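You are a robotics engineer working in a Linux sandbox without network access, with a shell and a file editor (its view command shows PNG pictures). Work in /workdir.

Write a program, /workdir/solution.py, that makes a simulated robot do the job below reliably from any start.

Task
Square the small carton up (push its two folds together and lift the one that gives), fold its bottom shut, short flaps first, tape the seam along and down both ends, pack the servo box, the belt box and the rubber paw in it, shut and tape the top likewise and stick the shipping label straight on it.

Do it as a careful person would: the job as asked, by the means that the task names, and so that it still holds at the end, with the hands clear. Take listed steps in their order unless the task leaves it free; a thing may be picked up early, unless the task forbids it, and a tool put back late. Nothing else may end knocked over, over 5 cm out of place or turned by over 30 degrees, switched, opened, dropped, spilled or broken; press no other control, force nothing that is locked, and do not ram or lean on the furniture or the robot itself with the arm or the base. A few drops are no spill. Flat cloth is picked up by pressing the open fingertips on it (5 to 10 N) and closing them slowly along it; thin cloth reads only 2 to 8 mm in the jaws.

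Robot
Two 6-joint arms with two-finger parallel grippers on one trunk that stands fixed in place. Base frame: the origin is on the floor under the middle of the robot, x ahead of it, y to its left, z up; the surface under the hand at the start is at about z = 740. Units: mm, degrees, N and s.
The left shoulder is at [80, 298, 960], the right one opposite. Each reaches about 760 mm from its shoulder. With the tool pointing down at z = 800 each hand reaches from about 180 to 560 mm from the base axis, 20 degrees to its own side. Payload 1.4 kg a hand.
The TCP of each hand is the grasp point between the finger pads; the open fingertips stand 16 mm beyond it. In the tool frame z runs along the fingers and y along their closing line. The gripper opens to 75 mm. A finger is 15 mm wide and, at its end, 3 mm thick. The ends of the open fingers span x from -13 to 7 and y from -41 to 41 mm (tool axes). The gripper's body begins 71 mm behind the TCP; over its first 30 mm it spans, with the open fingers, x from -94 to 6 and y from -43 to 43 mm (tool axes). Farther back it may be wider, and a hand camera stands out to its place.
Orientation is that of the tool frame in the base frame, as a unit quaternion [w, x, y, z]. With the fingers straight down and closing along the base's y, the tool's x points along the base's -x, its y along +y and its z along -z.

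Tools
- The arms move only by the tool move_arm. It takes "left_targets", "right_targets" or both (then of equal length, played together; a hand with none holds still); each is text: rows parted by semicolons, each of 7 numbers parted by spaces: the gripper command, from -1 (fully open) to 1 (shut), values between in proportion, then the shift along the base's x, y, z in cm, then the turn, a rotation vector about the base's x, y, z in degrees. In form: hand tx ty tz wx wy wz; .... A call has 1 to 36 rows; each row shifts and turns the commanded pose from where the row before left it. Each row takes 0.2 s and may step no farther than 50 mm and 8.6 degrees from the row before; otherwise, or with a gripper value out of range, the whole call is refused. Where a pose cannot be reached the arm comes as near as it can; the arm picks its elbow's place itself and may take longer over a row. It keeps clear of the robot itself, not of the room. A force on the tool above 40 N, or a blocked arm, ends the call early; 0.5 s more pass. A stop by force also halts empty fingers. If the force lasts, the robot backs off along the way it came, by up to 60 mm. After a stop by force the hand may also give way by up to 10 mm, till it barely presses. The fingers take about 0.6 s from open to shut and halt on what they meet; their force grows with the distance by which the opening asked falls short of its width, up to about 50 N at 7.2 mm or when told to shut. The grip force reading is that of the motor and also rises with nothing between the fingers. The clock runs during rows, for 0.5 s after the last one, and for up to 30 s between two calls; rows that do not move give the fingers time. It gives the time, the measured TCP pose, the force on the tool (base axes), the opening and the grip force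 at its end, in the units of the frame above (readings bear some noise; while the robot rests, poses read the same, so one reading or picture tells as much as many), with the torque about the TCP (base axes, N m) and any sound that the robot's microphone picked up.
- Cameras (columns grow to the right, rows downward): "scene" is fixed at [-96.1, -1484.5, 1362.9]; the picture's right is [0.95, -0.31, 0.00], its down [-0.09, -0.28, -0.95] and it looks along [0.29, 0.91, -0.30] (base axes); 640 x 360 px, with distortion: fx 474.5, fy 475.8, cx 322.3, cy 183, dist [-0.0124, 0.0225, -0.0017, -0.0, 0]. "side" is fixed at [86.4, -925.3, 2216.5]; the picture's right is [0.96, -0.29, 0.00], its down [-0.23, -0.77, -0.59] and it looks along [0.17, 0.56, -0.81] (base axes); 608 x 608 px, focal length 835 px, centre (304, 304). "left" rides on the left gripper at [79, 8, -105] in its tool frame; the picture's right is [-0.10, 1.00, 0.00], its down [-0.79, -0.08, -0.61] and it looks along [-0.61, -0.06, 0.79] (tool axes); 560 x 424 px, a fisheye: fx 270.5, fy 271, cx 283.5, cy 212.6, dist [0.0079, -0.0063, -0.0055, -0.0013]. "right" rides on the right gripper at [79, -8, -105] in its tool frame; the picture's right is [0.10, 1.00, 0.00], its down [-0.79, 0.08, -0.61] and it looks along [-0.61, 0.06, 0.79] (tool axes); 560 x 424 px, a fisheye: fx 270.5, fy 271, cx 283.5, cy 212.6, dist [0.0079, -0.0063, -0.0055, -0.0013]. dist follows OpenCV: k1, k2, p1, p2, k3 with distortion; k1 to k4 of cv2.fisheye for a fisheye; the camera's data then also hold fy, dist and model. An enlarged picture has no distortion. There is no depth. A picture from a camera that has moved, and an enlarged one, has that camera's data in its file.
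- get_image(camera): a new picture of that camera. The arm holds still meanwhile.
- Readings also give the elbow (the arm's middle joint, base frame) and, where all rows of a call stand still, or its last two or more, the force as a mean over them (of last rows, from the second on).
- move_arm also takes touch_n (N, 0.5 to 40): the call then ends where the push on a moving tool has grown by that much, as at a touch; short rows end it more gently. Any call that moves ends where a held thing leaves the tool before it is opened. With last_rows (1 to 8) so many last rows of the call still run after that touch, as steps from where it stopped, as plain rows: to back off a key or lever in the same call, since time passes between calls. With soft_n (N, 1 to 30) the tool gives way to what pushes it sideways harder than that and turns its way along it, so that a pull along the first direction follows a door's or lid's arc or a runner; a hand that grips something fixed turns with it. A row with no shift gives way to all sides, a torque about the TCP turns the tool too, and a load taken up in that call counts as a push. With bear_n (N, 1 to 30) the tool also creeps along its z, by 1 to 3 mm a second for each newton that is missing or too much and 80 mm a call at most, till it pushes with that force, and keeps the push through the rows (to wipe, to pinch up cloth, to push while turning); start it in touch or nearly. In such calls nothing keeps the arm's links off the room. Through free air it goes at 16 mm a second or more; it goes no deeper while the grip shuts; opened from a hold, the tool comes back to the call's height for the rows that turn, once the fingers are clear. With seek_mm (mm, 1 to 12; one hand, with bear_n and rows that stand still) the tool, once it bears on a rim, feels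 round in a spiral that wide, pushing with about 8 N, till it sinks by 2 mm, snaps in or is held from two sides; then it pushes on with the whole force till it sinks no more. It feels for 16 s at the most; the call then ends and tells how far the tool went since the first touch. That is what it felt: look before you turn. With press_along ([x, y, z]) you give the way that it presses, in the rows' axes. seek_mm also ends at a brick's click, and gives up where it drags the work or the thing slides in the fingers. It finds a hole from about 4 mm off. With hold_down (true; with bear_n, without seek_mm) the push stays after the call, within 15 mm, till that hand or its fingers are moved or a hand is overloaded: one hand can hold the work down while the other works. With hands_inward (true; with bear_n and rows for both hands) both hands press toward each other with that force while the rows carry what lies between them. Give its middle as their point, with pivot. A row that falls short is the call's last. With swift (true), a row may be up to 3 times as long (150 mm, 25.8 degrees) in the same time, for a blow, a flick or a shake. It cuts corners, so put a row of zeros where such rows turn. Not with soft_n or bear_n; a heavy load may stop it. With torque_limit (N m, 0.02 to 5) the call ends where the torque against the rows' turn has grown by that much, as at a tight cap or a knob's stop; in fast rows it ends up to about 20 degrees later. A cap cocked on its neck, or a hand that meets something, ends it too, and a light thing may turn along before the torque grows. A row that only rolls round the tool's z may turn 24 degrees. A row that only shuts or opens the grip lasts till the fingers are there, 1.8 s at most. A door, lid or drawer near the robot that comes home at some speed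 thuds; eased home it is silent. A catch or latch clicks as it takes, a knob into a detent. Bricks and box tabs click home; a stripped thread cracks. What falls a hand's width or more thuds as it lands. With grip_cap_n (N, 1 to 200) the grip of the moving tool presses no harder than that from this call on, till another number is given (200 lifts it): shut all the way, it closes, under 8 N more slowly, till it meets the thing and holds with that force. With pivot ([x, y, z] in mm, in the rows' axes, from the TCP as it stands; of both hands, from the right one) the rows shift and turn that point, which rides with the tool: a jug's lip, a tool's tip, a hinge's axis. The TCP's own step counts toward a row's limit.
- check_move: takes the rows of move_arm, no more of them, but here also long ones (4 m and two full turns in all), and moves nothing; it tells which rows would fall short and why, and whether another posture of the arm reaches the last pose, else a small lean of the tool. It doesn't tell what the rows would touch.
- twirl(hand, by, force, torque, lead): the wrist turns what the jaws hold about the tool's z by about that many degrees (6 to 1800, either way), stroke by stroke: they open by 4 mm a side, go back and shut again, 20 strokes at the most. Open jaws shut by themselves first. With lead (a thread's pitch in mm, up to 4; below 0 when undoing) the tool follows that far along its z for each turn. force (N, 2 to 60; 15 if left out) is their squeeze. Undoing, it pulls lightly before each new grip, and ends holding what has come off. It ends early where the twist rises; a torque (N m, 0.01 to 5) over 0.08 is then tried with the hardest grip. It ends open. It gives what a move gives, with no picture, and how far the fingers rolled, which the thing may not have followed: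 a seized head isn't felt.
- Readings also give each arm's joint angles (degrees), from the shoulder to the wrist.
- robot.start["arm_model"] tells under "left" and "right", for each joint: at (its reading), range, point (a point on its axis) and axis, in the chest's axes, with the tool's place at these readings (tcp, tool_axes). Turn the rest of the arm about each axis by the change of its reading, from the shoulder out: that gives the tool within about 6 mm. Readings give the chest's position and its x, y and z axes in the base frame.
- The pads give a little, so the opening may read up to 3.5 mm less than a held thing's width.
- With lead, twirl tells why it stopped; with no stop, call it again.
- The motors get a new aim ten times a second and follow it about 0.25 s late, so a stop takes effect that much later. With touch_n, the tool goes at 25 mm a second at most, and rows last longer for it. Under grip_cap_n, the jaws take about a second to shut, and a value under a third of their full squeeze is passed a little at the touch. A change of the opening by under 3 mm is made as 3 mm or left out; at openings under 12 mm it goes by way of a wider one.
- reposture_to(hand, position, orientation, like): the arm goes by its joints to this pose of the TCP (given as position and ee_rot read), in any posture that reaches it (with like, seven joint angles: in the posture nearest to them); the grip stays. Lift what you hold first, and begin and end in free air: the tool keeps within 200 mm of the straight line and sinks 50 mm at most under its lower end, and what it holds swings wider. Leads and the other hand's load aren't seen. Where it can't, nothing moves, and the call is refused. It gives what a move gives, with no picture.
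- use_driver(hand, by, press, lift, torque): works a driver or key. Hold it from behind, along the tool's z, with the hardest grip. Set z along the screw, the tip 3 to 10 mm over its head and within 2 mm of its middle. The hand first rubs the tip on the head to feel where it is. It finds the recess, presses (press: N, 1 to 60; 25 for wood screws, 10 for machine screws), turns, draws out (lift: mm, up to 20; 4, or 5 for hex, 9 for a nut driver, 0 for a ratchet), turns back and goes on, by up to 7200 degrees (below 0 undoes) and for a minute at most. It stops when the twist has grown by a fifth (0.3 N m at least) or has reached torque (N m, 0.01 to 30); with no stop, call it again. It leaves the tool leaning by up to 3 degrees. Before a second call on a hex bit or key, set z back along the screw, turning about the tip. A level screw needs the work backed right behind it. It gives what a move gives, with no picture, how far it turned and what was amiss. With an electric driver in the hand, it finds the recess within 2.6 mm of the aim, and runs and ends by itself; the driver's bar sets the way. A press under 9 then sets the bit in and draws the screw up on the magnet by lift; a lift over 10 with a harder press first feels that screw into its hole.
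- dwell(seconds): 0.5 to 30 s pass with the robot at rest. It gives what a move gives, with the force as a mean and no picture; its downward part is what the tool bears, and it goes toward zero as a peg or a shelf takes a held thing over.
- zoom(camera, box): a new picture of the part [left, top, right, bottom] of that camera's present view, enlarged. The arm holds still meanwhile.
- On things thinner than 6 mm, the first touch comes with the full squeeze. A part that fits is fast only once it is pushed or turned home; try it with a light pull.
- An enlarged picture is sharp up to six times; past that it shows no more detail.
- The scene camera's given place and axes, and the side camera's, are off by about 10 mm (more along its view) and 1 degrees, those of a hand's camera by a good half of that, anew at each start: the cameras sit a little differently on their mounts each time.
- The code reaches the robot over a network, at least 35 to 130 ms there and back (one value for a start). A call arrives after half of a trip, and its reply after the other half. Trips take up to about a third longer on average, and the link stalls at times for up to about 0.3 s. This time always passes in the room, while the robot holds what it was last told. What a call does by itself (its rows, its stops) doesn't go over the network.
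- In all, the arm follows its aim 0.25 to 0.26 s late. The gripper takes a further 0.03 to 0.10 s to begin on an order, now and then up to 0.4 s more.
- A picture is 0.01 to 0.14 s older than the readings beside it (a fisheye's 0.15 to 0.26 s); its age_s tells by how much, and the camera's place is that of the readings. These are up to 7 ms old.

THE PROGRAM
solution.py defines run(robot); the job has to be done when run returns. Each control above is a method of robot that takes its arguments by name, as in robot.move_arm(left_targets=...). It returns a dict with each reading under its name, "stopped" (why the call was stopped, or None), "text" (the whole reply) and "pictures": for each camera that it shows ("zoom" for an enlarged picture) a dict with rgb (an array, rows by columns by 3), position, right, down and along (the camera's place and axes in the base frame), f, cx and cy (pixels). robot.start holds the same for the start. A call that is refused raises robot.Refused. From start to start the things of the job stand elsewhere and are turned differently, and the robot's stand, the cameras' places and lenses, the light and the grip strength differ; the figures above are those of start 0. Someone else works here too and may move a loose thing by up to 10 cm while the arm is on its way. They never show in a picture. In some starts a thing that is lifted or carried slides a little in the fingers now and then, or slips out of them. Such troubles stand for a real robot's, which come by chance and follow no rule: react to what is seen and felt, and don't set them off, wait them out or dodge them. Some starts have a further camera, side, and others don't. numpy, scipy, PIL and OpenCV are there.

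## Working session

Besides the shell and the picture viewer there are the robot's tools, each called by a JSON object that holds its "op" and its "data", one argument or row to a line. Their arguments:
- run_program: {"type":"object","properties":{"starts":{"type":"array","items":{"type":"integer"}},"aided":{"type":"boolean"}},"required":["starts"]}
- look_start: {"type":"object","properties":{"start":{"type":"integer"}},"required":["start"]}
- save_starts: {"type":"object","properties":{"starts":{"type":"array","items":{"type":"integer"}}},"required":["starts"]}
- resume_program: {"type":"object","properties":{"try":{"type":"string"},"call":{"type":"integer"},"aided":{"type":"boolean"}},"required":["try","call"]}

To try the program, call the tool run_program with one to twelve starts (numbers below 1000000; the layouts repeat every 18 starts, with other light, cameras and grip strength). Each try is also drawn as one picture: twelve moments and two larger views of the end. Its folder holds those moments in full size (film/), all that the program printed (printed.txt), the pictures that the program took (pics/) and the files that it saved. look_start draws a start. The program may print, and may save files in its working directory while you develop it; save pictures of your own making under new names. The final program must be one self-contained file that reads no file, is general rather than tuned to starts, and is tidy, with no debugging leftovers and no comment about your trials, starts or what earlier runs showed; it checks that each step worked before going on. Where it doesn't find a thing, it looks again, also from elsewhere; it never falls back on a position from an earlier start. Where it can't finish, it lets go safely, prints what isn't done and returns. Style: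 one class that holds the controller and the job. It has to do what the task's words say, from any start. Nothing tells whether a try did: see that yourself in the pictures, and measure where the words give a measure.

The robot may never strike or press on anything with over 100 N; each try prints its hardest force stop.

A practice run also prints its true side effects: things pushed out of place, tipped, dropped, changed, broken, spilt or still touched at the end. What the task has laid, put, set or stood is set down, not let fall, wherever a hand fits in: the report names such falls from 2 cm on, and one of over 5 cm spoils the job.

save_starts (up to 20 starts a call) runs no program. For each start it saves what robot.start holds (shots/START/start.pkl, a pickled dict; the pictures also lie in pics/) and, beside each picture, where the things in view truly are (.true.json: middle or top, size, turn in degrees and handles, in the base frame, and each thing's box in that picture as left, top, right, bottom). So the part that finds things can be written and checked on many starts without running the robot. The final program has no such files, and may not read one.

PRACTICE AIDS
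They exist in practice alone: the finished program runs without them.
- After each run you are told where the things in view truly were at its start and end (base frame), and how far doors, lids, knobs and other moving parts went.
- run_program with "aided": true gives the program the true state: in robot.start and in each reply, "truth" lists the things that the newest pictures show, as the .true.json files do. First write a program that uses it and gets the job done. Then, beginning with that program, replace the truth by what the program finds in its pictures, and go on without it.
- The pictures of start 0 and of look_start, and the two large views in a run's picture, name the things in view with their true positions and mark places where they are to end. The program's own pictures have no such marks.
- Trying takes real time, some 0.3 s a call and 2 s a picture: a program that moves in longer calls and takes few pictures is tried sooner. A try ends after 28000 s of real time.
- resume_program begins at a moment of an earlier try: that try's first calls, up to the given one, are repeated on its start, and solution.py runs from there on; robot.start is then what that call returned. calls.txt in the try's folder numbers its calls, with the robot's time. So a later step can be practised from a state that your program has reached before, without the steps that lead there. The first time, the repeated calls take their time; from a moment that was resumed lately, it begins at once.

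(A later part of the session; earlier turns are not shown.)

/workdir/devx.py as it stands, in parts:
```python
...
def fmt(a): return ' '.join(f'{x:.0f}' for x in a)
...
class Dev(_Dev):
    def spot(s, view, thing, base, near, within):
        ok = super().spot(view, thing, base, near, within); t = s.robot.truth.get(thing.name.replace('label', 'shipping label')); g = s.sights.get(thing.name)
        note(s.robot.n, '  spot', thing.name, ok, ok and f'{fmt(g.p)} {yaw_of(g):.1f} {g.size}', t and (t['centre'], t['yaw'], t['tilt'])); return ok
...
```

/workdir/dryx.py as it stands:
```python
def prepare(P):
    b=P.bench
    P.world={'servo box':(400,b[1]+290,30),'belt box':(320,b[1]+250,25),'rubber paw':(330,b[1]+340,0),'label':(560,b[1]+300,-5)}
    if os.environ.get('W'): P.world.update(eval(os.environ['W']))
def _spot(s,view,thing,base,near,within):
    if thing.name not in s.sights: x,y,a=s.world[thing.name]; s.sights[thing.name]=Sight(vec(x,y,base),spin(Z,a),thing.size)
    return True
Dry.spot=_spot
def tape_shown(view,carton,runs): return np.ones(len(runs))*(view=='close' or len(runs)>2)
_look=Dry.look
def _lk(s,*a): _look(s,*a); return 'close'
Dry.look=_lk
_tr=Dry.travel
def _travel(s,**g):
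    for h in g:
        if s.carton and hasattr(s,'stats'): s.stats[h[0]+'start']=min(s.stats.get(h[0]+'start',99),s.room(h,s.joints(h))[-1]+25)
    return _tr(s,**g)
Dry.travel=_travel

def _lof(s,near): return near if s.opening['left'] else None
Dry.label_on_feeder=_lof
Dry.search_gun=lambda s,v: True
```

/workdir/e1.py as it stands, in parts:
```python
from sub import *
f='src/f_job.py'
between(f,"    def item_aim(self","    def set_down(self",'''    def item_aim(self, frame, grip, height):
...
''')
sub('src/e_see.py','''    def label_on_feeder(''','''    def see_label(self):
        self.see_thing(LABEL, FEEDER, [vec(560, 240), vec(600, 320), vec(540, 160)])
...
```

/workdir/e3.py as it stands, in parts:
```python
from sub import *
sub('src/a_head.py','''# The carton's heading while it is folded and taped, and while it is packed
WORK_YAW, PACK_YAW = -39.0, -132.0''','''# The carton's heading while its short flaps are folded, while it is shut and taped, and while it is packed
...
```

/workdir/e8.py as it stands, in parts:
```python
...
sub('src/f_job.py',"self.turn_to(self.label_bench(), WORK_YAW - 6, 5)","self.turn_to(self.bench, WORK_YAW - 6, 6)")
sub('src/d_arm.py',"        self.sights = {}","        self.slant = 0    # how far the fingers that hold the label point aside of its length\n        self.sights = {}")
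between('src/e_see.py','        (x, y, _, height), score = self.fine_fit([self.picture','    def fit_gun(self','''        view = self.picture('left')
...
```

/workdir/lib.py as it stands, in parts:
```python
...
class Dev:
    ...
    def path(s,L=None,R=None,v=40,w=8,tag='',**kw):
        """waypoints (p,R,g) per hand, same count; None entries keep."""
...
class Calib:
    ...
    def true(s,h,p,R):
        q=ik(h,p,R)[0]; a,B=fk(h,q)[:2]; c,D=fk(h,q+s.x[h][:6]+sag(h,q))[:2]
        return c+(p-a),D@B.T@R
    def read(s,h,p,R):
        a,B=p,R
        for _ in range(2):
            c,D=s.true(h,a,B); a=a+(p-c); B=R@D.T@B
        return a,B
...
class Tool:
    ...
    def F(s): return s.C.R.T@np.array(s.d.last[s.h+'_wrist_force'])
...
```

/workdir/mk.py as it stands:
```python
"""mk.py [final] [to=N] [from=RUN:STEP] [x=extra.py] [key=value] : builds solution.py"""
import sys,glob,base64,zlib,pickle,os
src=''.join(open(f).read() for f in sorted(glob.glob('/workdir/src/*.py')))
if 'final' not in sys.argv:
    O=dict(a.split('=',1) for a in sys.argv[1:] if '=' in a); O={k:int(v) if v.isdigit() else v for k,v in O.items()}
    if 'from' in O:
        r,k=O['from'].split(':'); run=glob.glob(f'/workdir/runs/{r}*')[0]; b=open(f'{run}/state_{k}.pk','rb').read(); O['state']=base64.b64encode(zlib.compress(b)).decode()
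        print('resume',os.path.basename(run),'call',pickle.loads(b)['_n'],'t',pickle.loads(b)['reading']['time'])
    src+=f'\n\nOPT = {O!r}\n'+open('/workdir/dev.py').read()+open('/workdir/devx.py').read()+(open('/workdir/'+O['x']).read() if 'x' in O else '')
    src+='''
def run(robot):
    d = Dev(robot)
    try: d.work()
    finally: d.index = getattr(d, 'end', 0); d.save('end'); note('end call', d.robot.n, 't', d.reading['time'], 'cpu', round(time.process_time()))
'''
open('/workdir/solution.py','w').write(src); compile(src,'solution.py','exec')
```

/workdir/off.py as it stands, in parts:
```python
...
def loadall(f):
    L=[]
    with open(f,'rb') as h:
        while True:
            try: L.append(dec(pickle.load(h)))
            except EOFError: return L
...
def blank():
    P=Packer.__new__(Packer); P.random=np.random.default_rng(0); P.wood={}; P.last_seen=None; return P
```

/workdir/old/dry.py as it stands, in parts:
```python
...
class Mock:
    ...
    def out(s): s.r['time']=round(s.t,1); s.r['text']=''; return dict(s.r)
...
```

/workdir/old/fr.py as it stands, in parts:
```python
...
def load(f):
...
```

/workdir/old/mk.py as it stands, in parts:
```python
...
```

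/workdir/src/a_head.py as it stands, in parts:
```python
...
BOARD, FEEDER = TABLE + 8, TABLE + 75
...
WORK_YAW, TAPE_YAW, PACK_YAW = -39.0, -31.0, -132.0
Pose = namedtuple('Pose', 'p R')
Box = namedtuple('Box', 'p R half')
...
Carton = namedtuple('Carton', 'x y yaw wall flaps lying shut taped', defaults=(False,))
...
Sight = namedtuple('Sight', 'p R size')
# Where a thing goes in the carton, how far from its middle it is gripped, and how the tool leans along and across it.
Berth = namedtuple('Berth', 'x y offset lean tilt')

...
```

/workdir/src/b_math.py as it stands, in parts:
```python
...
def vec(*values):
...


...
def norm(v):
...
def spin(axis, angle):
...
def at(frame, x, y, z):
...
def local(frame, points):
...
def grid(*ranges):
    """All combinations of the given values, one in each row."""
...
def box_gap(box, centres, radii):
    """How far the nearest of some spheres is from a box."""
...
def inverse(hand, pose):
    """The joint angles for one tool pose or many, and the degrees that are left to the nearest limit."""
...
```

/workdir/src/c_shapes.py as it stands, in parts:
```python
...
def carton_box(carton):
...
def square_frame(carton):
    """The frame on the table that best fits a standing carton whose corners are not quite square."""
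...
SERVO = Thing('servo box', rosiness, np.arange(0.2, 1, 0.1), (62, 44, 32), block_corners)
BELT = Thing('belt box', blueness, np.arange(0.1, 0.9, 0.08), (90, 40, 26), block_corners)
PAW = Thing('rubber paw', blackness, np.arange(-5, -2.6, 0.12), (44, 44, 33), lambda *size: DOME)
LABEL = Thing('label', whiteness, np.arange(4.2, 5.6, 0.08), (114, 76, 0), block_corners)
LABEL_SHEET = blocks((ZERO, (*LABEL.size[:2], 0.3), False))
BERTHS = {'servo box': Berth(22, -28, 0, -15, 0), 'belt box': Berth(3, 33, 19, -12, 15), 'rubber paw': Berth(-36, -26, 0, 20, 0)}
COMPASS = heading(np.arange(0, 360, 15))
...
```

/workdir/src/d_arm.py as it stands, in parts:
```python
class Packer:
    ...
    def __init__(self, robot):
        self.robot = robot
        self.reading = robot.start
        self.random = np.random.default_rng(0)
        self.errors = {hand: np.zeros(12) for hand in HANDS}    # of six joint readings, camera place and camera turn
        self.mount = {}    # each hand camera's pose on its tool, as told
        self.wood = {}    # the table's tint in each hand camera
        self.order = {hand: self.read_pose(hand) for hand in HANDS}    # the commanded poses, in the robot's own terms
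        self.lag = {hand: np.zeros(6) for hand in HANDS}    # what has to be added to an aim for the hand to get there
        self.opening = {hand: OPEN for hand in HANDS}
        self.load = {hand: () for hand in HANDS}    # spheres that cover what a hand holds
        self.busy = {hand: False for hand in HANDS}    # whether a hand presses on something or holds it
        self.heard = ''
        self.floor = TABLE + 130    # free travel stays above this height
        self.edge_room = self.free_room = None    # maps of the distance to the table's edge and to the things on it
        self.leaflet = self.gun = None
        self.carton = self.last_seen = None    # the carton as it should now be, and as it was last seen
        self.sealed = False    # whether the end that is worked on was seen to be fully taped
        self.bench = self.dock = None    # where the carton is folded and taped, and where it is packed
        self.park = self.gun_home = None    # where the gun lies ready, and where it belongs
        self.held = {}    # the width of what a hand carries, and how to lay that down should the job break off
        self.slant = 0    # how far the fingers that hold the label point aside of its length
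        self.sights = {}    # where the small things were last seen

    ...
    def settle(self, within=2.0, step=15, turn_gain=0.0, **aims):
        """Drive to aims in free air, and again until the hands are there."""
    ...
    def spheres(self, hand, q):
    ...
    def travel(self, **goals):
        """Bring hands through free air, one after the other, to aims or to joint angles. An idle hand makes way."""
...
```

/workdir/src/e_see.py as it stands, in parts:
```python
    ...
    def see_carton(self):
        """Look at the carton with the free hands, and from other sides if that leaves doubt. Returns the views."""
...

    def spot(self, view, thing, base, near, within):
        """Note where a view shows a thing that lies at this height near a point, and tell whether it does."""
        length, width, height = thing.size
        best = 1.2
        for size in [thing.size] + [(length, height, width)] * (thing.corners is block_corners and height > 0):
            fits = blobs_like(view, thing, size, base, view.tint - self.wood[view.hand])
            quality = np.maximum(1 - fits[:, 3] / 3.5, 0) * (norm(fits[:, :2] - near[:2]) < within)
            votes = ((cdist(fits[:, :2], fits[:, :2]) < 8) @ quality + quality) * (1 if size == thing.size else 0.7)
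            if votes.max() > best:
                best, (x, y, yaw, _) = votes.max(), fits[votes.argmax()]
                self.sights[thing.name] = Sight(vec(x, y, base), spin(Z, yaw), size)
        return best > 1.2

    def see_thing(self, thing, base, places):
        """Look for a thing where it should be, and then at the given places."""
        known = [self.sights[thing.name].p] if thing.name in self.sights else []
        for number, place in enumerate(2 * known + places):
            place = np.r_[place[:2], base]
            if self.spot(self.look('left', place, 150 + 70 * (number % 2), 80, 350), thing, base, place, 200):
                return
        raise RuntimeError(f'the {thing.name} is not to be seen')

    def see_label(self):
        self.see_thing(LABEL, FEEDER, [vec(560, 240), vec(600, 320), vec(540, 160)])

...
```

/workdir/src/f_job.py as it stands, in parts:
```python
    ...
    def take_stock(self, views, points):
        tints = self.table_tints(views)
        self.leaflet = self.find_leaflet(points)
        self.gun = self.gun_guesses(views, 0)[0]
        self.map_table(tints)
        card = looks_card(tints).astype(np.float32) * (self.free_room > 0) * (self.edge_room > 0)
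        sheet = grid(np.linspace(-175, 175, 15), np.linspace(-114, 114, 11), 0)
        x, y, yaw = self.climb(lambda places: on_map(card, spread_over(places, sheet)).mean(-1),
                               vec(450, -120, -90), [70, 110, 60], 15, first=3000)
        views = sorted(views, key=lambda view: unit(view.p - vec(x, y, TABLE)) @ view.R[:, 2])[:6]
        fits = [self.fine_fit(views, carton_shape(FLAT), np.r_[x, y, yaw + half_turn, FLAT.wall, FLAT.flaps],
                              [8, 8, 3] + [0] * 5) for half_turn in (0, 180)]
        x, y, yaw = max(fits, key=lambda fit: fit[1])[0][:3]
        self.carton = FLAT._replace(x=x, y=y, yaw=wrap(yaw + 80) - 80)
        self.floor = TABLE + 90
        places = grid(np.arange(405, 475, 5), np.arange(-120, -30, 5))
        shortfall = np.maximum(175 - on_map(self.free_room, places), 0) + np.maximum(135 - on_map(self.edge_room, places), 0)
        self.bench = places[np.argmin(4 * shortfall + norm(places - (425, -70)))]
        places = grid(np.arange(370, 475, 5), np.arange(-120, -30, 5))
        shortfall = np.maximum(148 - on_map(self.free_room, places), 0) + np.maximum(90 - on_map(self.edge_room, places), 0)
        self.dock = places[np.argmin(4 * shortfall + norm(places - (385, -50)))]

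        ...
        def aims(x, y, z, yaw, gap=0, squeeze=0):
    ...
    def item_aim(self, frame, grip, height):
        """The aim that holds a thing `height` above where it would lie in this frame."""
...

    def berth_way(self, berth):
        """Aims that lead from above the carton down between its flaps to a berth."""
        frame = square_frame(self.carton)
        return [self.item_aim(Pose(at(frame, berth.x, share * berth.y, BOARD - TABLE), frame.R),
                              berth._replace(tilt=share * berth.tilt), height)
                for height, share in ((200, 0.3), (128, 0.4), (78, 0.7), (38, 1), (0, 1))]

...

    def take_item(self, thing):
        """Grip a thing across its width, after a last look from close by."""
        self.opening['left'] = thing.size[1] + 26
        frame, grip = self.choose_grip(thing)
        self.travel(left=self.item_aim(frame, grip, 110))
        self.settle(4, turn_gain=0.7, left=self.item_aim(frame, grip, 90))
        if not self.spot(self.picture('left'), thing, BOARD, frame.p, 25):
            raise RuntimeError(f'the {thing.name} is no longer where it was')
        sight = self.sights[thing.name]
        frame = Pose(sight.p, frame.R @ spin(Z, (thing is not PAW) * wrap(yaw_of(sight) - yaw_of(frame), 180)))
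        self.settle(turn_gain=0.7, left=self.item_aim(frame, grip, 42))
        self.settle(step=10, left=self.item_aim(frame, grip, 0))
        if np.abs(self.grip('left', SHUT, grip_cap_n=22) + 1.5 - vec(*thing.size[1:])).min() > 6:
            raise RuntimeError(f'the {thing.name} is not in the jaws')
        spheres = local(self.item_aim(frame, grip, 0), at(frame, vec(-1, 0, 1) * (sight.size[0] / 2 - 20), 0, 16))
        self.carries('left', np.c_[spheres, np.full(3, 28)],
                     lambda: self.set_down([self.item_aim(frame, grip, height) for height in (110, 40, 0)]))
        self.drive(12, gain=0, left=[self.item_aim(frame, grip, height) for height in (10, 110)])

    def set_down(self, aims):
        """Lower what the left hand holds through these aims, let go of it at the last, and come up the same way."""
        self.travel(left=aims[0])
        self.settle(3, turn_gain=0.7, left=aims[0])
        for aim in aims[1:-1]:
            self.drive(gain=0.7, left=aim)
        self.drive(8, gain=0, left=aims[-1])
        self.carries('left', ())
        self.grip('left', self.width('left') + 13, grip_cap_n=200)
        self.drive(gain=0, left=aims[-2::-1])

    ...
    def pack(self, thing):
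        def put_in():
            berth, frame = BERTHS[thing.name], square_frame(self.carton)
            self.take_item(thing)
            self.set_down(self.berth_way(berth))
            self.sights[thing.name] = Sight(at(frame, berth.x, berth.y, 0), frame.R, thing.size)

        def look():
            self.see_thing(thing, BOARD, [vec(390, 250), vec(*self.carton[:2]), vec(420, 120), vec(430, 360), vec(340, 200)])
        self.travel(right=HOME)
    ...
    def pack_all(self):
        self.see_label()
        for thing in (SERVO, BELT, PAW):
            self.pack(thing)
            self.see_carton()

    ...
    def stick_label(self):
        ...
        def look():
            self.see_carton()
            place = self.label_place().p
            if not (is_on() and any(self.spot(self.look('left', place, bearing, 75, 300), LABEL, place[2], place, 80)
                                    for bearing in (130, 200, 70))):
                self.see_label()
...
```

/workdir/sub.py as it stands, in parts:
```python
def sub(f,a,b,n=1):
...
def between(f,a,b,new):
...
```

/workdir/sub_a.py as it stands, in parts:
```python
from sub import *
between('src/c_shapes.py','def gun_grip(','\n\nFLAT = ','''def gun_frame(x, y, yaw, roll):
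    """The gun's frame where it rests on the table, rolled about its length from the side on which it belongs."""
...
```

```bash
cd /workdir && cat > e2.py <<'EOF'
from sub import *
f='src/f_job.py'
sub('src/c_shapes.py',"BERTHS = {'servo box': Berth(22, -28, 0, -15, 0), 'belt box': Berth(3, 33, 19, -12, 15), 'rubber paw': Berth(-36, -26, 0, 20, 0)}",
"""# The short flaps sweep the carton's ends as they are folded, so all goes in its middle, with the paw on the servo box.
BERTHS = {'servo box': Berth(vec(0, -22, 5), 0, -4, -4), 'belt box': Berth(vec(2, 33, 8), 18, -10, 16),
          'rubber paw': Berth(vec(0, -22, 36), 0, -4, -7)}""")
sub('src/a_head.py',"Berth = namedtuple('Berth', 'x y offset lean tilt')","Berth = namedtuple('Berth', 'p offset lean tilt')")
between(f,"    def berth_way(self","    def take_item(self",'''    def berth_of(self, thing):
        """Where a thing goes in the carton. The paw follows the servo box, as far as the hand can."""
        berth = BERTHS[thing.name]
        if thing is not PAW:
            return berth
        aside = (local(square_frame(self.carton), self.sights[SERVO.name].p) - berth.p) * (X + Y)
        return berth._replace(p=berth.p + (np.clip(aside, -12, 12) if norm(aside) < 35 else -28 * Z))

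    def berth_way(self, berth):
        """Aims that lead from above the carton down between its flaps to a berth."""
        frame, (x, y, z) = square_frame(self.carton), berth.p
        return [self.item_aim(Pose(at(frame, x, share * y, 0), frame.R), berth._replace(tilt=share * berth.tilt), height)
                for height, share in ((208, 0.3), (136, 0.4), (86, 0.7), (34 + z / 2 + 8, 1), (z, 1))]

    def choose_grip(self, thing):
        """From which side and how aslant to take a thing, so that the arm keeps off its limits, the feeder and the carton."""
        sight, berth, label = self.sights[thing.name], BERTHS[thing.name], self.sights[LABEL.name]
        boxes = Box(at(label, 13, 0, -38), label.R, vec(73, 60, 38)), carton_box(self.carton)

        def merit(choice):
            frame, grip = choice
            q, margins = zip(*[inverse('left', Pose(*self.item_aim(frame, grip, height)[:2])) for height in (0, 50, 110)])
            room = min(box_gap(box, *self.spheres('left', np.array(q))).min() for box in boxes)
            return min(2 * min(margins), room, 25) + min(margins) / 20 - abs(grip.lean - berth.lean) / 3
        choices = grid(np.arange(0, 360, 30 if thing is PAW else 180), np.arange(-18, berth.lean + 26, 2))
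        return max([(Pose(sight.p, sight.R @ spin(Z, turn)), berth._replace(lean=lean, tilt=0)) for turn, lean in choices],
                   key=merit)

''')
sub(f,"thing.size[1] + 26","thing.size[1] + 21")
sub(f,"""        self.travel(left=aims[0])
        self.settle(3, turn_gain=0.7, left=aims[0])""","""        self.travel(left=aims[0])
        self.settle(3, left=aims[0])""")
sub(f,"""            berth, frame = BERTHS[thing.name], square_frame(self.carton)
            self.take_item(thing)
            self.set_down(self.berth_way(berth))
            self.sights[thing.name] = Sight(at(frame, berth.x, berth.y, 0), frame.R, thing.size)
""","""            berth, frame = self.berth_of(thing), square_frame(self.carton)
            self.take_item(thing)
            self.set_down(self.berth_way(berth))
            self.sights[thing.name] = Sight(at(frame, *berth.p), frame.R, thing.size)
""")
sub(f,"""        for thing in (SERVO, BELT, PAW):
            self.pack(thing)
            self.see_carton()""","""        while self.to_pack:
            self.pack(self.to_pack[0])
            del self.to_pack[0]
            self.see_carton()""")
sub('src/d_arm.py',"""        self.sights = {} ""","""        self.to_pack = [SERVO, BELT, PAW]
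        self.sights = {} """)
sub('src/e_see.py',"""        for number, place in enumerate(2 * known + places):
            place = np.r_[place[:2], base]
            if self.spot(self.look('left', place, 150 + 70 * (number % 2), 80, 350), thing, base, place, 200):""","""        for number, place in enumerate(2 * known + [vec(x, y, base) for x, y in places]):
            if self.spot(self.look('left', place, 150 + 70 * (number % 2), 80, 350), thing, place, 200):""")
sub('src/e_see.py','''    def spot(self, view, thing, base, near, within):
        """Note where a view shows a thing that lies at this height near a point, and tell whether it does."""
        length, width, height = thing.size
        best = 1.2''','''    def spot(self, view, thing, near, within):
        """Note where a view shows a thing that lies near a point and at its height, and tell whether it does."""
        length, width, height = thing.size
        best, base = 1.2, near[2]''')
sub('src/e_see.py',"[vec(560, 240), vec(600, 320), vec(540, 160)]","[(560, 240), (600, 320), (540, 160)]")
sub(f,"[vec(390, 250), vec(*self.carton[:2]), vec(420, 120), vec(430, 360), vec(340, 200)]","[(390, 250), (430, 360), self.carton[:2], (420, 120), (340, 200)]")
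sub(f,"thing, BOARD, frame.p, 25)","thing, frame.p, 25)")
sub(f,"LABEL, place[2], place, 80)","LABEL, place, 80)")
sub('devx.py',"def spot(s, view, thing, base, near, within):\n        ok = super().spot(view, thing, base, near, within)","def spot(s, view, thing, near, within):\n        ok = super().spot(view, thing, near, within)")
sub('dryx.py',"def _spot(s,view,thing,base,near,within):","def _spot(s,view,thing,near,within):\n    base=near[2]")
sub(f,"np.maximum(148 - on_map","np.maximum(158 - on_map")
EOF
python3 e2.py; python3 t15.py 080_start42:469:471:473:475 080_start36:427:438 && echo ok
```

```text
ok
```

View /workdir/v/a.png

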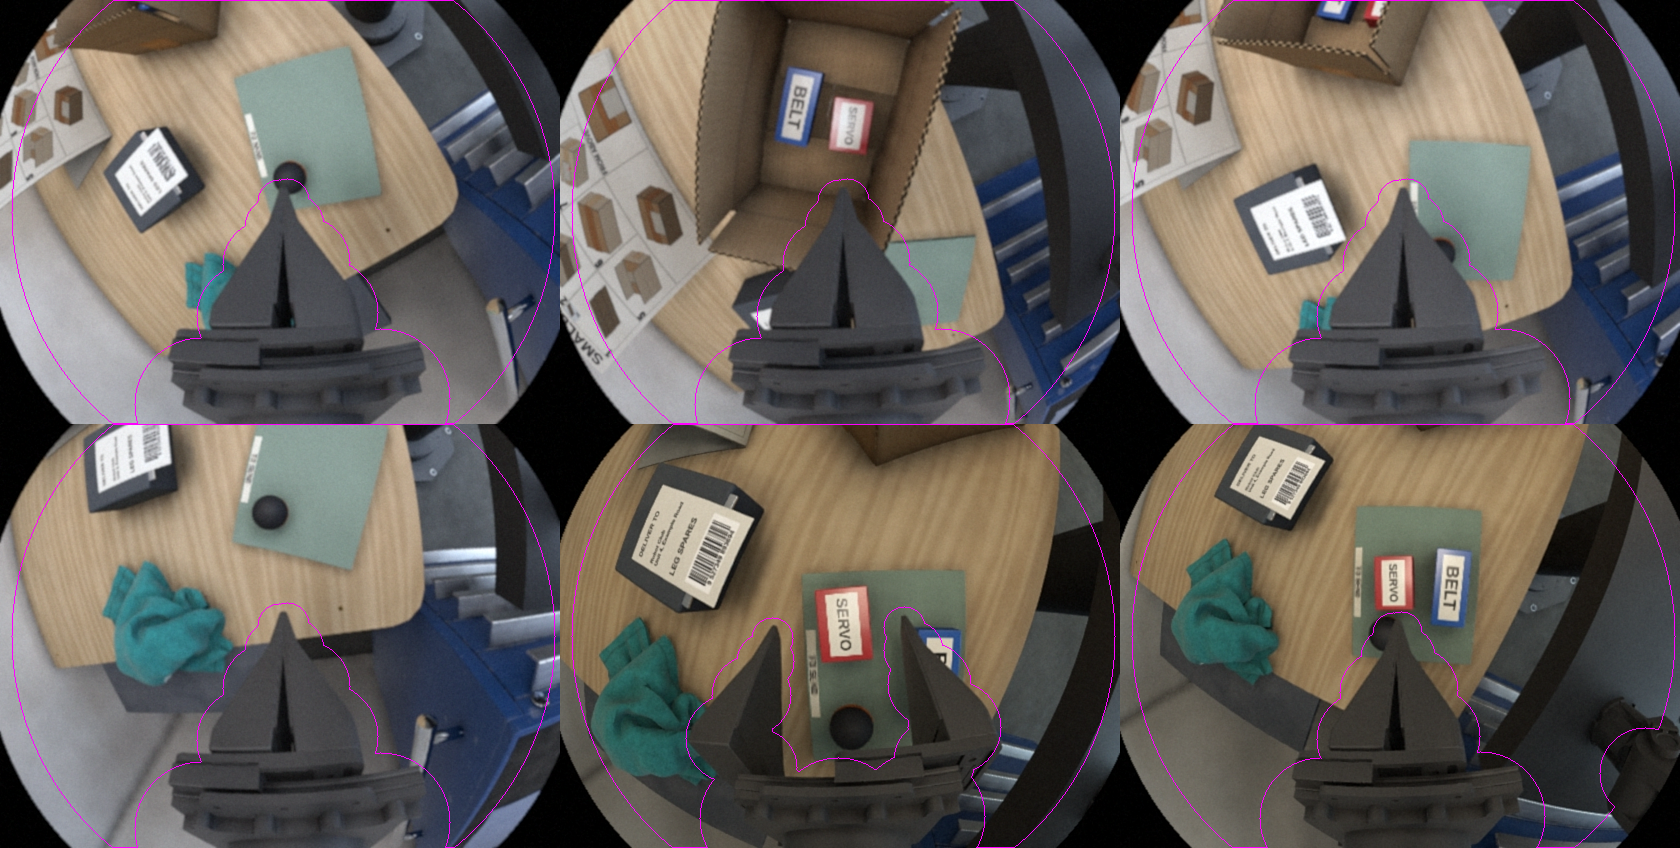

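```bash
cd /workdir && cat > t34.py <<'EOF'
exec(open('off.py').read())
docks={}
for d in sorted(glob.glob('runs/0[678]*')):
    if os.path.exists(d+'/state_1.pk'):
        st=loadall(d+'/state_1.pk')[0]
        if st.get('dock') is not None: docks[int(d.split('start')[1])%18]=st['dock']
B=blank(); B.errors={'left':np.zeros(12)}; B.load={'left':()}
for L in range(18):
    T={}
    for f in glob.glob(f'shots/{L}/pics/*.true.json'):
        j=json.load(open(f)); 
        for t in (j if isinstance(j,list) else j.get('things',j)): T[t['name']]=t
    lab=T['shipping label']; F=Pose(vec(*lab['centre']),spin(Z,lab['yaw']+90)); feeder=Box(at(F,13,0,-38),F.R,vec(73,60,38))
    dock=docks.get(L,vec(385,-50)); dock=dock-(0,10*(dock[1]<-50)); B.carton=Carton(*dock,PACK_YAW,88,np.zeros(4),False,True); cb=carton_box(B.carton); out=[]
    B.sights={'label':F}
    for thing in (SERVO,BELT,PAW):
        t=T[thing.name]; B.sights[thing.name]=Sight(vec(*t['centre'][:2],BOARD),spin(Z,t['yaw']),thing.size); B.opening={'left':thing.size[1]+21}
        fr,g=B.choose_grip(thing); A=[B.item_aim(fr,g,h) for h in (0,50,110)]
        q,m=zip(*[inverse('left',Pose(a.p,a.R)) for a in A]); S=B.spheres('left',np.array(q))
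        out.append(fmt((g.lean,min(m),box_gap(feeder,*S).min(),box_gap(cb,*S).min())))
    print(L,fmt(dock),'|',' | '.join(f'{o:18s}' for o in out))
EOF
python3 t34.py; timeout 500 python3 dry.py 425 -70 2>&1 | tail -1 | cut -c1-200;  python3 mk.py shots=0
```

```text
0 385 -50 | 6 35 25 56         | -10 31 113 74      | -4 33 63 146      
1 375 -80 | -18 24 27 6        | -10 34 105 34      | 14 45 27 106      
2 375 -95 | 20 50 5 74         | 10 42 79 25        | -4 33 77 72       
3 385 -50 | 20 46 7 117        | -6 14 27 24        | -4 32 82 61       
4 390 -50 | -4 27 25 62        | -10 35 112 118     | -4 29 31 167      
5 385 -50 | -4 35 84 131       | -10 31 6 77        | -4 33 58 95       
6 385 -50 | -4 30 51 48        | -10 31 124 149     | -4 30 70 125      
7 385 -50 | -4 33 124 125      | -10 24 41 87       | -4 29 97 71       
8 385 -50 | -4 27 61 92        | -10 26 120 166     | -4 23 40 212      
9 385 -50 | -4 25 89 152       | -8 12 41 230       | -4 13 28 146      
10 385 -50 | 14 46 27 55        | 14 45 85 6         | -4 35 125 70      
11 385 -80 | -18 8 28 15        | -8 31 110 27       | -4 29 29 82       
12 385 -50 | -4 31 107 136      | -10 21 25 106      | -4 29 103 39      
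13 385 -50 | 16 31 36 25        | -10 34 81 115      | -4 19 46 108      
14 385 -50 | -4 32 66 81        | -10 23 -12 58      | -4 30 39 32       
15 385 -50 | -4 33 89 113       | -6 27 -6 61        | -4 30 49 57       
16 385 -50 | -4 32 57 183       | -8 25 26 259       | 20 47 17 174      
17 395 -50 | -4 27 17 130       | -10 29 108 195     | -4 26 69 243      
[425. -70.] 4:rlean -4 | 5:rlean -4 | 6:rlean -14 | 9:rlean -6 | 12:llean -6 | 14:rlean -4 | 17:arms 3
```

{"op": "run_program", "data": {
  "starts": [65,60,54,57,55,64,61,62,63,66,69,71],
  "aided": true
}}

```text
start 65: the program crashed; ended at 0 s after 0 calls; force stops 0; side effects: none; picture: runs/081_start65/film.png
truly, at the start (base frame, mm): small carton middle [446.0, -114.0, 742.0], turned -115.0 degrees; servo box middle [414.0, 139.0, 764.0], turned 98.0 degrees; small carton inside top [408.0, -96.0, 818.0], turned -115.0 degrees; belt box middle [328.0, 183.0, 761.0], turned 93.0 degrees; rubber paw middle [403.0, 242.0, 764.0], turned -85.0 degrees; shipping label middle [560.0, 187.0, 815.0], turned -85.0 degrees; order board middle [372.0, 187.0, 744.0], turned 95.0 degrees; small carton front bottom flap middle [368.0, -77.0, 742.0], turned to 0.0 degrees (shut 90.0, open 0.0); small carton left bottom flap middle [387.0, -47.0, 748.0], turned to 0.0 degrees (shut 90.0, open 0.0); small carton back bottom flap middle [304.0, -213.0, 751.0], turned to 0.0 degrees (shut 90.0, open 0.0); small carton right bottom flap middle [292.0, -246.0, 744.0], turned to -0.0 degrees (shut 90.0, open 0.0); small carton left wall middle [461.0, -82.0, 748.0], turned to 2.0 degrees (shut 90.0, open 0.0); label feeder middle [586.0, 190.0, 777.0], turned -85.0 degrees; small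 carton back wall middle [382.0, -250.0, 751.0], turned to 178.0 degrees (shut 90.0, open 0.0); small carton right wall middle [367.0, -282.0, 744.0], turned to 2.0 degrees (shut 90.0, open 0.0); small carton left top flap middle [536.0, -118.0, 748.0], turned to 0.0 degrees (shut 90.0, open 0.0)
truly, at the end (base frame, mm): small carton middle [446.0, -114.0, 742.0], turned -115.0 degrees; servo box middle [414.0, 139.0, 764.0], turned 98.0 degrees; small carton inside top [408.0, -96.0, 818.0], turned -115.0 degrees; belt box middle [328.0, 183.0, 761.0], turned 93.0 degrees; rubber paw middle [403.0, 242.0, 764.0], turned -85.0 degrees; shipping label middle [560.0, 187.0, 815.0], turned -85.0 degrees; order board middle [372.0, 187.0, 744.0], turned 95.0 degrees; small carton front bottom flap middle [368.0, -77.0, 742.0], turned to 0.0 degrees (shut 90.0, open 0.0); small carton left bottom flap middle [387.0, -47.0, 748.0], turned to 0.0 degrees (shut 90.0, open 0.0); small carton back bottom flap middle [304.0, -213.0, 751.0], turned to 0.0 degrees (shut 90.0, open 0.0); small carton right bottom flap middle [292.0, -246.0, 744.0], turned to -0.0 degrees (shut 90.0, open 0.0); small carton left wall middle [461.0, -82.0, 748.0], turned to 2.0 degrees (shut 90.0, open 0.0); label feeder middle [586.0, 190.0, 777.0], turned -85.0 degrees; small carton back wall middle [382.0, -250.0, 751.0], turned to 178.0 degrees (shut 90.0, open 0.0); small carton right wall middle [367.0, -282.0, 744.0], turned to 2.0 degrees (shut 90.0, open 0.0); small carton left top flap middle [536.0, -118.0, 748.0], turned to 0.0 degrees (shut 90.0, open 0.0)
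truly, parts that move: small carton front bottom flap turns from 90 (shut) to 0 (open) degrees: 0 at the start, 0 to 0 on the way, 0 at the end; small carton left bottom flap turns from 90 (shut) to 0 (open) degrees: 0 at the start, 0 to 0 on the way, 0 at the end; small carton back bottom flap turns from 90 (shut) to 0 (open) degrees: 0 at the start, 0 to 0 on the way, 0 at the end; small carton right bottom flap turns from 90 (shut) to 0 (open) degrees: -0 at the start, -0 to -0 on the way, -0 at the end; small carton left wall turns from 90 (shut) to 0 (open) degrees: 2 at the start, 2 to 2 on the way, 2 at the end; small carton back wall turns from 90 (shut) to 0 (open) degrees: 178 at the start, 178 to 178 on the way, 178 at the end; small carton right wall turns from 90 (shut) to 0 (open) degrees: 2 at the start, 2 to 2 on the way, 2 at the end; small carton left top flap turns from 90 (shut) to 0 (open) degrees: 0 at the start, 0 to 0 on the way, 0 at the end
Traceback (most recent call last):
  File "solution.py", line 2168, in run
    try: d.work()
         ~~~~~~^^
  File "solution.py", line 2034, in work
    if not self.attempt(step) and (self.held or not self.attempt(again)):
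           ~~~~~~~~~~~~^^^^^^
  File "solution.py", line 1370, in attempt
    action()
    ~~~~~~^^
  File "solution.py", line 2150, in go
    try: step()
         ~~~~^^
  File "solution.py", line 2109, in go
    s.robot.tag = name; s.index = i; s.save(str(i)); note(f'== {i} {name} call {s.robot.n} t {s.reading["time"]} cpu {time.process_time():.0f}')
                                     ~~~~~~^^^^^^^^
  File "solution.py", line 2089, in save
    st['_n'] = s.robot.n; st['_truth'] = s.robot.truth; dump(f'state_{name}.pk', st)
                                                        ~~~~^^^^^^^^^^^^^^^^^^^^^^^^
  File "solution.py", line 2064, in dump
    with open(name, 'ab') as f: pickle.dump(enc(o), f)
                                ~~~~~~~~~~~^^^^^^^^^^^
_pickle.PicklingError: Can't pickle <function rosiness at 0x7fb8a3335580>: import of module '<run_path>' failed

During handling of the above exception, another exception occurred:

Traceback (most recent call last):
  File "solution.py", line 2169, in run
    finally: d.index = getattr(d, 'end', 0); d.save('end'); note('end call', d.robot.n, 't', d.reading['time'], 'cpu', round(time.process_time()))
                                             ~~~~~~^^^^^^^
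  File "solution.py", line 2089, in save
    st['_n'] = s.robot.n; st['_truth'] = s.robot.truth; dump(f'state_{name}.pk', st)
                                                        ~~~~^^^^^^^^^^^^^^^^^^^^^^^^
  File "solution.py", line 2064, in dump
    with open(name, 'ab') as f: pickle.dump(enc(o), f)
                                ~~~~~~~~~~~^^^^^^^^^^^
_pickle.PicklingError: Can't pickle <function rosiness at 0x7fb8a3335580>: import of module '<run_path>' failed

start 60: the program crashed; ended at 0 s after 0 calls; force stops 0; side effects: none; picture: runs/081_start60/film.png
truly, at the start (base frame, mm): small carton middle [481.0, -59.0, 742.0], turned -98.0 degrees; servo box middle [397.0, 209.0, 764.0], turned 69.0 degrees; small carton inside top [439.0, -53.0, 818.0], turned -98.0 degrees; belt box middle [343.0, 290.0, 761.0], turned 64.0 degrees; rubber paw middle [437.0, 305.0, 764.0], turned -114.0 degrees; shipping label middle [577.0, 179.0, 815.0], turned -95.0 degrees; order board middle [383.0, 272.0, 744.0], turned 66.0 degrees; small carton front bottom flap middle [396.0, -47.0, 742.0], turned to 0.0 degrees (shut 90.0, open 0.0); small carton left bottom flap middle [404.0, -13.0, 748.0], turned to 0.0 degrees (shut 90.0, open 0.0); small carton back bottom flap middle [375.0, -195.0, 751.0], turned to 0.0 degrees (shut 90.0, open 0.0); small carton right bottom flap middle [374.0, -231.0, 744.0], turned to -0.0 degrees (shut 90.0, open 0.0); small carton left wall middle [486.0, -24.0, 748.0], turned to 2.0 degrees (shut 90.0, open 0.0); small carton back wall middle [461.0, -207.0, 751.0], turned to 178.0 degrees (shut 90.0, open 0.0); small carton right wall middle [456.0, -242.0, 744.0], turned to 2.0 degrees (shut 90.0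, open 0.0); small carton left top flap middle [567.0, -35.0, 748.0], turned to 0.0 degrees (shut 90.0, open 0.0); small carton front top flap middle [567.0, -70.0, 742.0], turned to 0.0 degrees (shut 90.0, open 0.0)
truly, at the end (base frame, mm): small carton middle [481.0, -59.0, 742.0], turned -98.0 degrees; servo box middle [397.0, 209.0, 764.0], turned 69.0 degrees; small carton inside top [439.0, -53.0, 818.0], turned -98.0 degrees; belt box middle [343.0, 290.0, 761.0], turned 64.0 degrees; rubber paw middle [437.0, 305.0, 764.0], turned -114.0 degrees; shipping label middle [577.0, 179.0, 815.0], turned -95.0 degrees; order board middle [383.0, 272.0, 744.0], turned 66.0 degrees; small carton front bottom flap middle [396.0, -47.0, 742.0], turned to 0.0 degrees (shut 90.0, open 0.0); small carton left bottom flap middle [404.0, -13.0, 748.0], turned to 0.0 degrees (shut 90.0, open 0.0); small carton back bottom flap middle [375.0, -195.0, 751.0], turned to 0.0 degrees (shut 90.0, open 0.0); small carton right bottom flap middle [374.0, -231.0, 744.0], turned to -0.0 degrees (shut 90.0, open 0.0); small carton left wall middle [486.0, -24.0, 748.0], turned to 2.0 degrees (shut 90.0, open 0.0); small carton back wall middle [461.0, -207.0, 751.0], turned to 178.0 degrees (shut 90.0, open 0.0); small carton right wall middle [456.0, -242.0, 744.0], turned to 2.0 degrees (shut 90.0, open 0.0); small carton left top flap middle [567.0, -35.0, 748.0], turned to 0.0 degrees (shut 90.0, open 0.0); small carton front top flap middle [567.0, -70.0, 742.0], turned to 0.0 degrees (shut 90.0, open 0.0)
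truly, parts that move: small carton front bottom flap turns from 90 (shut) to 0 (open) degrees: 0 at the start, 0 to 0 on the way, 0 at the end; small carton left bottom flap turns from 90 (shut) to 0 (open) degrees: 0 at the start, 0 to 0 on the way, 0 at the end; small carton back bottom flap turns from 90 (shut) to 0 (open) degrees: 0 at the start, 0 to 0 on the way, 0 at the end; small carton right bottom flap turns from 90 (shut) to 0 (open) degrees: -0 at the start, -0 to -0 on the way, -0 at the end; small carton left wall turns from 90 (shut) to 0 (open) degrees: 2 at the start, 2 to 2 on the way, 2 at the end; small carton back wall turns from 90 (shut) to 0 (open) degrees: 178 at the start, 178 to 178 on the way, 178 at the end; small carton right wall turns from 90 (shut) to 0 (open) degrees: 2 at the start, 2 to 2 on the way, 2 at the end; small carton left top flap turns from 90 (shut) to 0 (open) degrees: 0 at the start, 0 to 0 on the way, 0 at the end
Traceback (most recent call last):
  File "solution.py", line 2168, in run
    try: d.work()
         ~~~~~~^^
  File "solution.py", line 2034, in work
    if not self.attempt(step) and (self.held or not self.attempt(again)):
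           ~~~~~~~~~~~~^^^^^^
  File "solution.py", line 1370, in attempt
    action()
    ~~~~~~^^
  File "solution.py", line 2150, in go
    try: step()
         ~~~~^^
  File "solution.py", line 2109, in go
    s.robot.tag = name; s.index = i; s.save(str(i)); note(f'== {i} {name} call {s.robot.n} t {s.reading["time"]} cpu {time.process_time():.0f}')
                                     ~~~~~~^^^^^^^^
  File "solution.py", line 2089, in save
    st['_n'] = s.robot.n; st['_truth'] = s.robot.truth; dump(f'state_{name}.pk', st)
                                                        ~~~~^^^^^^^^^^^^^^^^^^^^^^^^
  File "solution.py", line 2064, in dump
    with open(name, 'ab') as f: pickle.dump(enc(o), f)
                                ~~~~~~~~~~~^^^^^^^^^^^
_pickle.PicklingError: Can't pickle <function rosiness at 0x7f1136e8d580>: import of module '<run_path>' failed

During handling of the above exception, another exception occurred:

Traceback (most recent call last):
  File "solution.py", line 2169, in run
    finally: d.index = getattr(d, 'end', 0); d.save('end'); note('end call', d.robot.n, 't', d.reading['time'], 'cpu', round(time.process_time()))
                                             ~~~~~~^^^^^^^
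  File "solution.py", line 2089, in save
    st['_n'] = s.robot.n; st['_truth'] = s.robot.truth; dump(f'state_{name}.pk', st)
                                                        ~~~~^^^^^^^^^^^^^^^^^^^^^^^^
  File "solution.py", line 2064, in dump
    with open(name, 'ab') as f: pickle.dump(enc(o), f)
                                ~~~~~~~~~~~^^^^^^^^^^^
_pickle.PicklingError: Can't pickle <function rosiness at 0x7f1136e8d580>: import of module '<run_path>' failed

start 54: the program crashed; ended at 0 s after 0 calls; force stops 0; side effects: none; picture: runs/081_start54/film.png
truly, at the start (base frame, mm): small carton middle [419.0, -71.0, 742.0], turned -84.0 degrees; servo box middle [389.0, 237.0, 764.0], turned 114.0 degrees; small carton inside top [378.0, -75.0, 818.0], turned -84.0 degrees; belt box middle [294.0, 255.0, 761.0], turned 109.0 degrees; rubber paw middle [349.0, 333.0, 764.0], turned -69.0 degrees; shipping label middle [541.0, 209.0, 815.0], turned -98.0 degrees; small carton left bottom flap middle [334.0, -44.0, 748.0], turned to 0.0 degrees (shut 90.0, open 0.0); small carton front bottom flap middle [333.0, -80.0, 742.0], turned to 0.0 degrees (shut 90.0, open 0.0); small carton left wall middle [416.0, -36.0, 748.0], turned to 2.0 degrees (shut 90.0, open 0.0); order board middle [335.0, 271.0, 744.0], turned 111.0 degrees; small carton back bottom flap middle [348.0, -229.0, 751.0], turned to 0.0 degrees (shut 90.0, open 0.0); small carton left top flap middle [498.0, -28.0, 748.0], turned to 0.0 degrees (shut 90.0, open 0.0); small carton front top flap middle [505.0, -63.0, 742.0], turned to 0.0 degrees (shut 90.0, open 0.0); small carton back wall middle [434.0, -220.0, 751.0], turned to 178.0 degrees (shut 90.0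, open 0.0); label feeder middle [567.0, 205.0, 777.0], turned -98.0 degrees; small carton back top flap middle [520.0, -212.0, 751.0], turned to 0.0 degrees (shut 90.0, open 0.0)
truly, at the end (base frame, mm): small carton middle [419.0, -71.0, 742.0], turned -84.0 degrees; servo box middle [389.0, 237.0, 764.0], turned 114.0 degrees; small carton inside top [378.0, -75.0, 818.0], turned -84.0 degrees; belt box middle [294.0, 255.0, 761.0], turned 109.0 degrees; rubber paw middle [349.0, 333.0, 764.0], turned -69.0 degrees; shipping label middle [541.0, 209.0, 815.0], turned -98.0 degrees; small carton left bottom flap middle [334.0, -44.0, 748.0], turned to 0.0 degrees (shut 90.0, open 0.0); small carton front bottom flap middle [333.0, -80.0, 742.0], turned to 0.0 degrees (shut 90.0, open 0.0); small carton left wall middle [416.0, -36.0, 748.0], turned to 2.0 degrees (shut 90.0, open 0.0); order board middle [335.0, 271.0, 744.0], turned 111.0 degrees; small carton back bottom flap middle [348.0, -229.0, 751.0], turned to 0.0 degrees (shut 90.0, open 0.0); small carton left top flap middle [498.0, -28.0, 748.0], turned to 0.0 degrees (shut 90.0, open 0.0); small carton front top flap middle [505.0, -63.0, 742.0], turned to 0.0 degrees (shut 90.0, open 0.0); small carton back wall middle [434.0, -220.0, 751.0], turned to 178.0 degrees (shut 90.0, open 0.0); label feeder middle [567.0, 205.0, 777.0], turned -98.0 degrees; small carton back top flap middle [520.0, -212.0, 751.0], turned to 0.0 degrees (shut 90.0, open 0.0)
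truly, parts that move: small carton left bottom flap turns from 90 (shut) to 0 (open) degrees: 0 at the start, 0 to 0 on the way, 0 at the end; small carton front bottom flap turns from 90 (shut) to 0 (open) degrees: 0 at the start, 0 to 0 on the way, 0 at the end; small carton left wall turns from 90 (shut) to 0 (open) degrees: 2 at the start, 2 to 2 on the way, 2 at the end; small carton back bottom flap turns from 90 (shut) to 0 (open) degrees: 0 at the start, 0 to 0 on the way, 0 at the end; small carton left top flap turns from 90 (shut) to 0 (open) degrees: 0 at the start, 0 to 0 on the way, 0 at the end; small carton front top flap turns from 90 (shut) to 0 (open) degrees: 0 at the start, 0 to 0 on the way, 0 at the end; small carton back wall turns from 90 (shut) to 0 (open) degrees: 178 at the start, 178 to 178 on the way, 178 at the end; small carton back top flap turns from 90 (shut) to 0 (open) degrees: 0 at the start, 0 to 0 on the way, 0 at the end
Traceback (most recent call last):
  File "solution.py", line 2168, in run
    try: d.work()
         ~~~~~~^^
  File "solution.py", line 2034, in work
    if not self.attempt(step) and (self.held or not self.attempt(again)):
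           ~~~~~~~~~~~~^^^^^^
  File "solution.py", line 1370, in attempt
    action()
    ~~~~~~^^
  File "solution.py", line 2150, in go
    try: step()
         ~~~~^^
  File "solution.py", line 2109, in go
    s.robot.tag = name; s.index = i; s.save(str(i)); note(f'== {i} {name} call {s.robot.n} t {s.reading["time"]} cpu {time.process_time():.0f}')
                                     ~~~~~~^^^^^^^^
  File "solution.py", line 2089, in save
    st['_n'] = s.robot.n; st['_truth'] = s.robot.truth; dump(f'state_{name}.pk', st)
                                                        ~~~~^^^^^^^^^^^^^^^^^^^^^^^^
  File "solution.py", line 2064, in dump
    with open(name, 'ab') as f: pickle.dump(enc(o), f)
                                ~~~~~~~~~~~^^^^^^^^^^^
_pickle.PicklingError: Can't pickle <function rosiness at 0x7f676c2ad580>: import of module '<run_path>' failed

During handling of the above exception, another exception occurred:

Traceback (most recent call last):
  File "solution.py", line 2169, in run
    finally: d.index = getattr(d, 'end', 0); d.save('end'); note('end call', d.robot.n, 't', d.reading['time'], 'cpu', round(time.process_time()))
                                             ~~~~~~^^^^^^^
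  File "solution.py", line 2089, in save
    st['_n'] = s.robot.n; st['_truth'] = s.robot.truth; dump(f'state_{name}.pk', st)
                                                        ~~~~^^^^^^^^^^^^^^^^^^^^^^^^
  File "solution.py", line 2064, in dump
    with open(name, 'ab') as f: pickle.dump(enc(o), f)
                                ~~~~~~~~~~~^^^^^^^^^^^
_pickle.PicklingError: Can't pickle <function rosiness at 0x7f676c2ad580>: import of module '<run_path>' failed

start 57: the program crashed; ended at 0 s after 0 calls; force stops 0; side effects: none; picture: runs/081_start57/film.png
truly, at the start (base frame, mm): small carton middle [519.0, -22.0, 742.0], turned -100.0 degrees; servo box middle [503.0, 239.0, 764.0], turned 174.0 degrees; small carton inside top [477.0, -15.0, 818.0], turned -100.0 degrees; belt box middle [438.0, 167.0, 761.0], turned 169.0 degrees; rubber paw middle [400.0, 254.0, 764.0], turned -9.0 degrees; shipping label middle [602.0, 255.0, 815.0], turned -90.0 degrees; small carton back bottom flap middle [407.0, -155.0, 751.0], turned to 0.0 degrees (shut 90.0, open 0.0); small carton right bottom flap middle [405.0, -190.0, 744.0], turned to -0.0 degrees (shut 90.0, open 0.0); small carton front bottom flap middle [434.0, -7.0, 742.0], turned to 0.0 degrees (shut 90.0, open 0.0); small carton left bottom flap middle [444.0, 27.0, 748.0], turned to 0.0 degrees (shut 90.0, open 0.0); small carton back wall middle [492.0, -170.0, 751.0], turned to 178.0 degrees (shut 90.0, open 0.0); small carton right wall middle [486.0, -205.0, 744.0], turned to 2.0 degrees (shut 90.0, open 0.0); order board middle [445.0, 210.0, 744.0], turned 171.0 degrees; small carton left wall middle [525.0, 12.0, 748.0], turned to 2.0 degrees (shut 90.0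, open 0.0); small carton back top flap middle [577.0, -185.0, 751.0], turned to 0.0 degrees (shut 90.0, open 0.0); small carton right top flap middle [567.0, -219.0, 744.0], turned to -0.0 degrees (shut 90.0, open 0.0)
truly, at the end (base frame, mm): small carton middle [519.0, -22.0, 742.0], turned -100.0 degrees; servo box middle [503.0, 239.0, 764.0], turned 174.0 degrees; small carton inside top [477.0, -15.0, 818.0], turned -100.0 degrees; belt box middle [438.0, 167.0, 761.0], turned 169.0 degrees; rubber paw middle [400.0, 254.0, 764.0], turned -9.0 degrees; shipping label middle [602.0, 255.0, 815.0], turned -90.0 degrees; small carton back bottom flap middle [407.0, -155.0, 751.0], turned to 0.0 degrees (shut 90.0, open 0.0); small carton right bottom flap middle [405.0, -190.0, 744.0], turned to -0.0 degrees (shut 90.0, open 0.0); small carton front bottom flap middle [434.0, -7.0, 742.0], turned to 0.0 degrees (shut 90.0, open 0.0); small carton left bottom flap middle [444.0, 27.0, 748.0], turned to 0.0 degrees (shut 90.0, open 0.0); small carton back wall middle [492.0, -170.0, 751.0], turned to 178.0 degrees (shut 90.0, open 0.0); small carton right wall middle [486.0, -205.0, 744.0], turned to 2.0 degrees (shut 90.0, open 0.0); order board middle [445.0, 210.0, 744.0], turned 171.0 degrees; small carton left wall middle [525.0, 12.0, 748.0], turned to 2.0 degrees (shut 90.0, open 0.0); small carton back top flap middle [577.0, -185.0, 751.0], turned to 0.0 degrees (shut 90.0, open 0.0); small carton right top flap middle [567.0, -219.0, 744.0], turned to -0.0 degrees (shut 90.0, open 0.0)
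truly, parts that move: small carton back bottom flap turns from 90 (shut) to 0 (open) degrees: 0 at the start, 0 to 0 on the way, 0 at the end; small carton right bottom flap turns from 90 (shut) to 0 (open) degrees: -0 at the start, -0 to -0 on the way, -0 at the end; small carton front bottom flap turns from 90 (shut) to 0 (open) degrees: 0 at the start, 0 to 0 on the way, 0 at the end; small carton left bottom flap turns from 90 (shut) to 0 (open) degrees: 0 at the start, 0 to 0 on the way, 0 at the end; small carton back wall turns from 90 (shut) to 0 (open) degrees: 178 at the start, 178 to 178 on the way, 178 at the end; small carton right wall turns from 90 (shut) to 0 (open) degrees: 2 at the start, 2 to 2 on the way, 2 at the end; small carton left wall turns from 90 (shut) to 0 (open) degrees: 2 at the start, 2 to 2 on the way, 2 at the end; small carton back top flap turns from 90 (shut) to 0 (open) degrees: 0 at the start, 0 to 0 on the way, 0 at the end
Traceback (most recent call last):
  File "solution.py", line 2168, in run
    try: d.work()
         ~~~~~~^^
  File "solution.py", line 2034, in work
    if not self.attempt(step) and (self.held or not self.attempt(again)):
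           ~~~~~~~~~~~~^^^^^^
  File "solution.py", line 1370, in attempt
    action()
    ~~~~~~^^
  File "solution.py", line 2150, in go
    try: step()
         ~~~~^^
  File "solution.py", line 2109, in go
    s.robot.tag = name; s.index = i; s.save(str(i)); note(f'== {i} {name} call {s.robot.n} t {s.reading["time"]} cpu {time.process_time():.0f}')
                                     ~~~~~~^^^^^^^^
  File "solution.py", line 2089, in save
    st['_n'] = s.robot.n; st['_truth'] = s.robot.truth; dump(f'state_{name}.pk', st)
                                                        ~~~~^^^^^^^^^^^^^^^^^^^^^^^^
  File "solution.py", line 2064, in dump
    with open(name, 'ab') as f: pickle.dump(enc(o), f)
                                ~~~~~~~~~~~^^^^^^^^^^^
_pickle.PicklingError: Can't pickle <function rosiness at 0x7f65f6f8d580>: import of module '<run_path>' failed

During handling of the above exception, another exception occurred:

Traceback (most recent call last):
  File "solution.py", line 2169, in run
    finally: d.index = getattr(d, 'end', 0); d.save('end'); note('end call', d.robot.n, 't', d.reading['time'], 'cpu', round(time.process_time()))
                                             ~~~~~~^^^^^^^
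  File "solution.py", line 2089, in save
    st['_n'] = s.robot.n; st['_truth'] = s.robot.truth; dump(f'state_{name}.pk', st)
                                                        ~~~~^^^^^^^^^^^^^^^^^^^^^^^^
  File "solution.py", line 2064, in dump
    with open(name, 'ab') as f: pickle.dump(enc(o), f)
                                ~~~~~~~~~~~^^^^^^^^^^^
_pickle.PicklingError: Can't pickle <function rosiness at 0x7f65f6f8d580>: import of module '<run_path>' failed

start 55: the program crashed; ended at 0 s after 0 calls; force stops 0; side effects: none; picture: runs/081_start55/film.png
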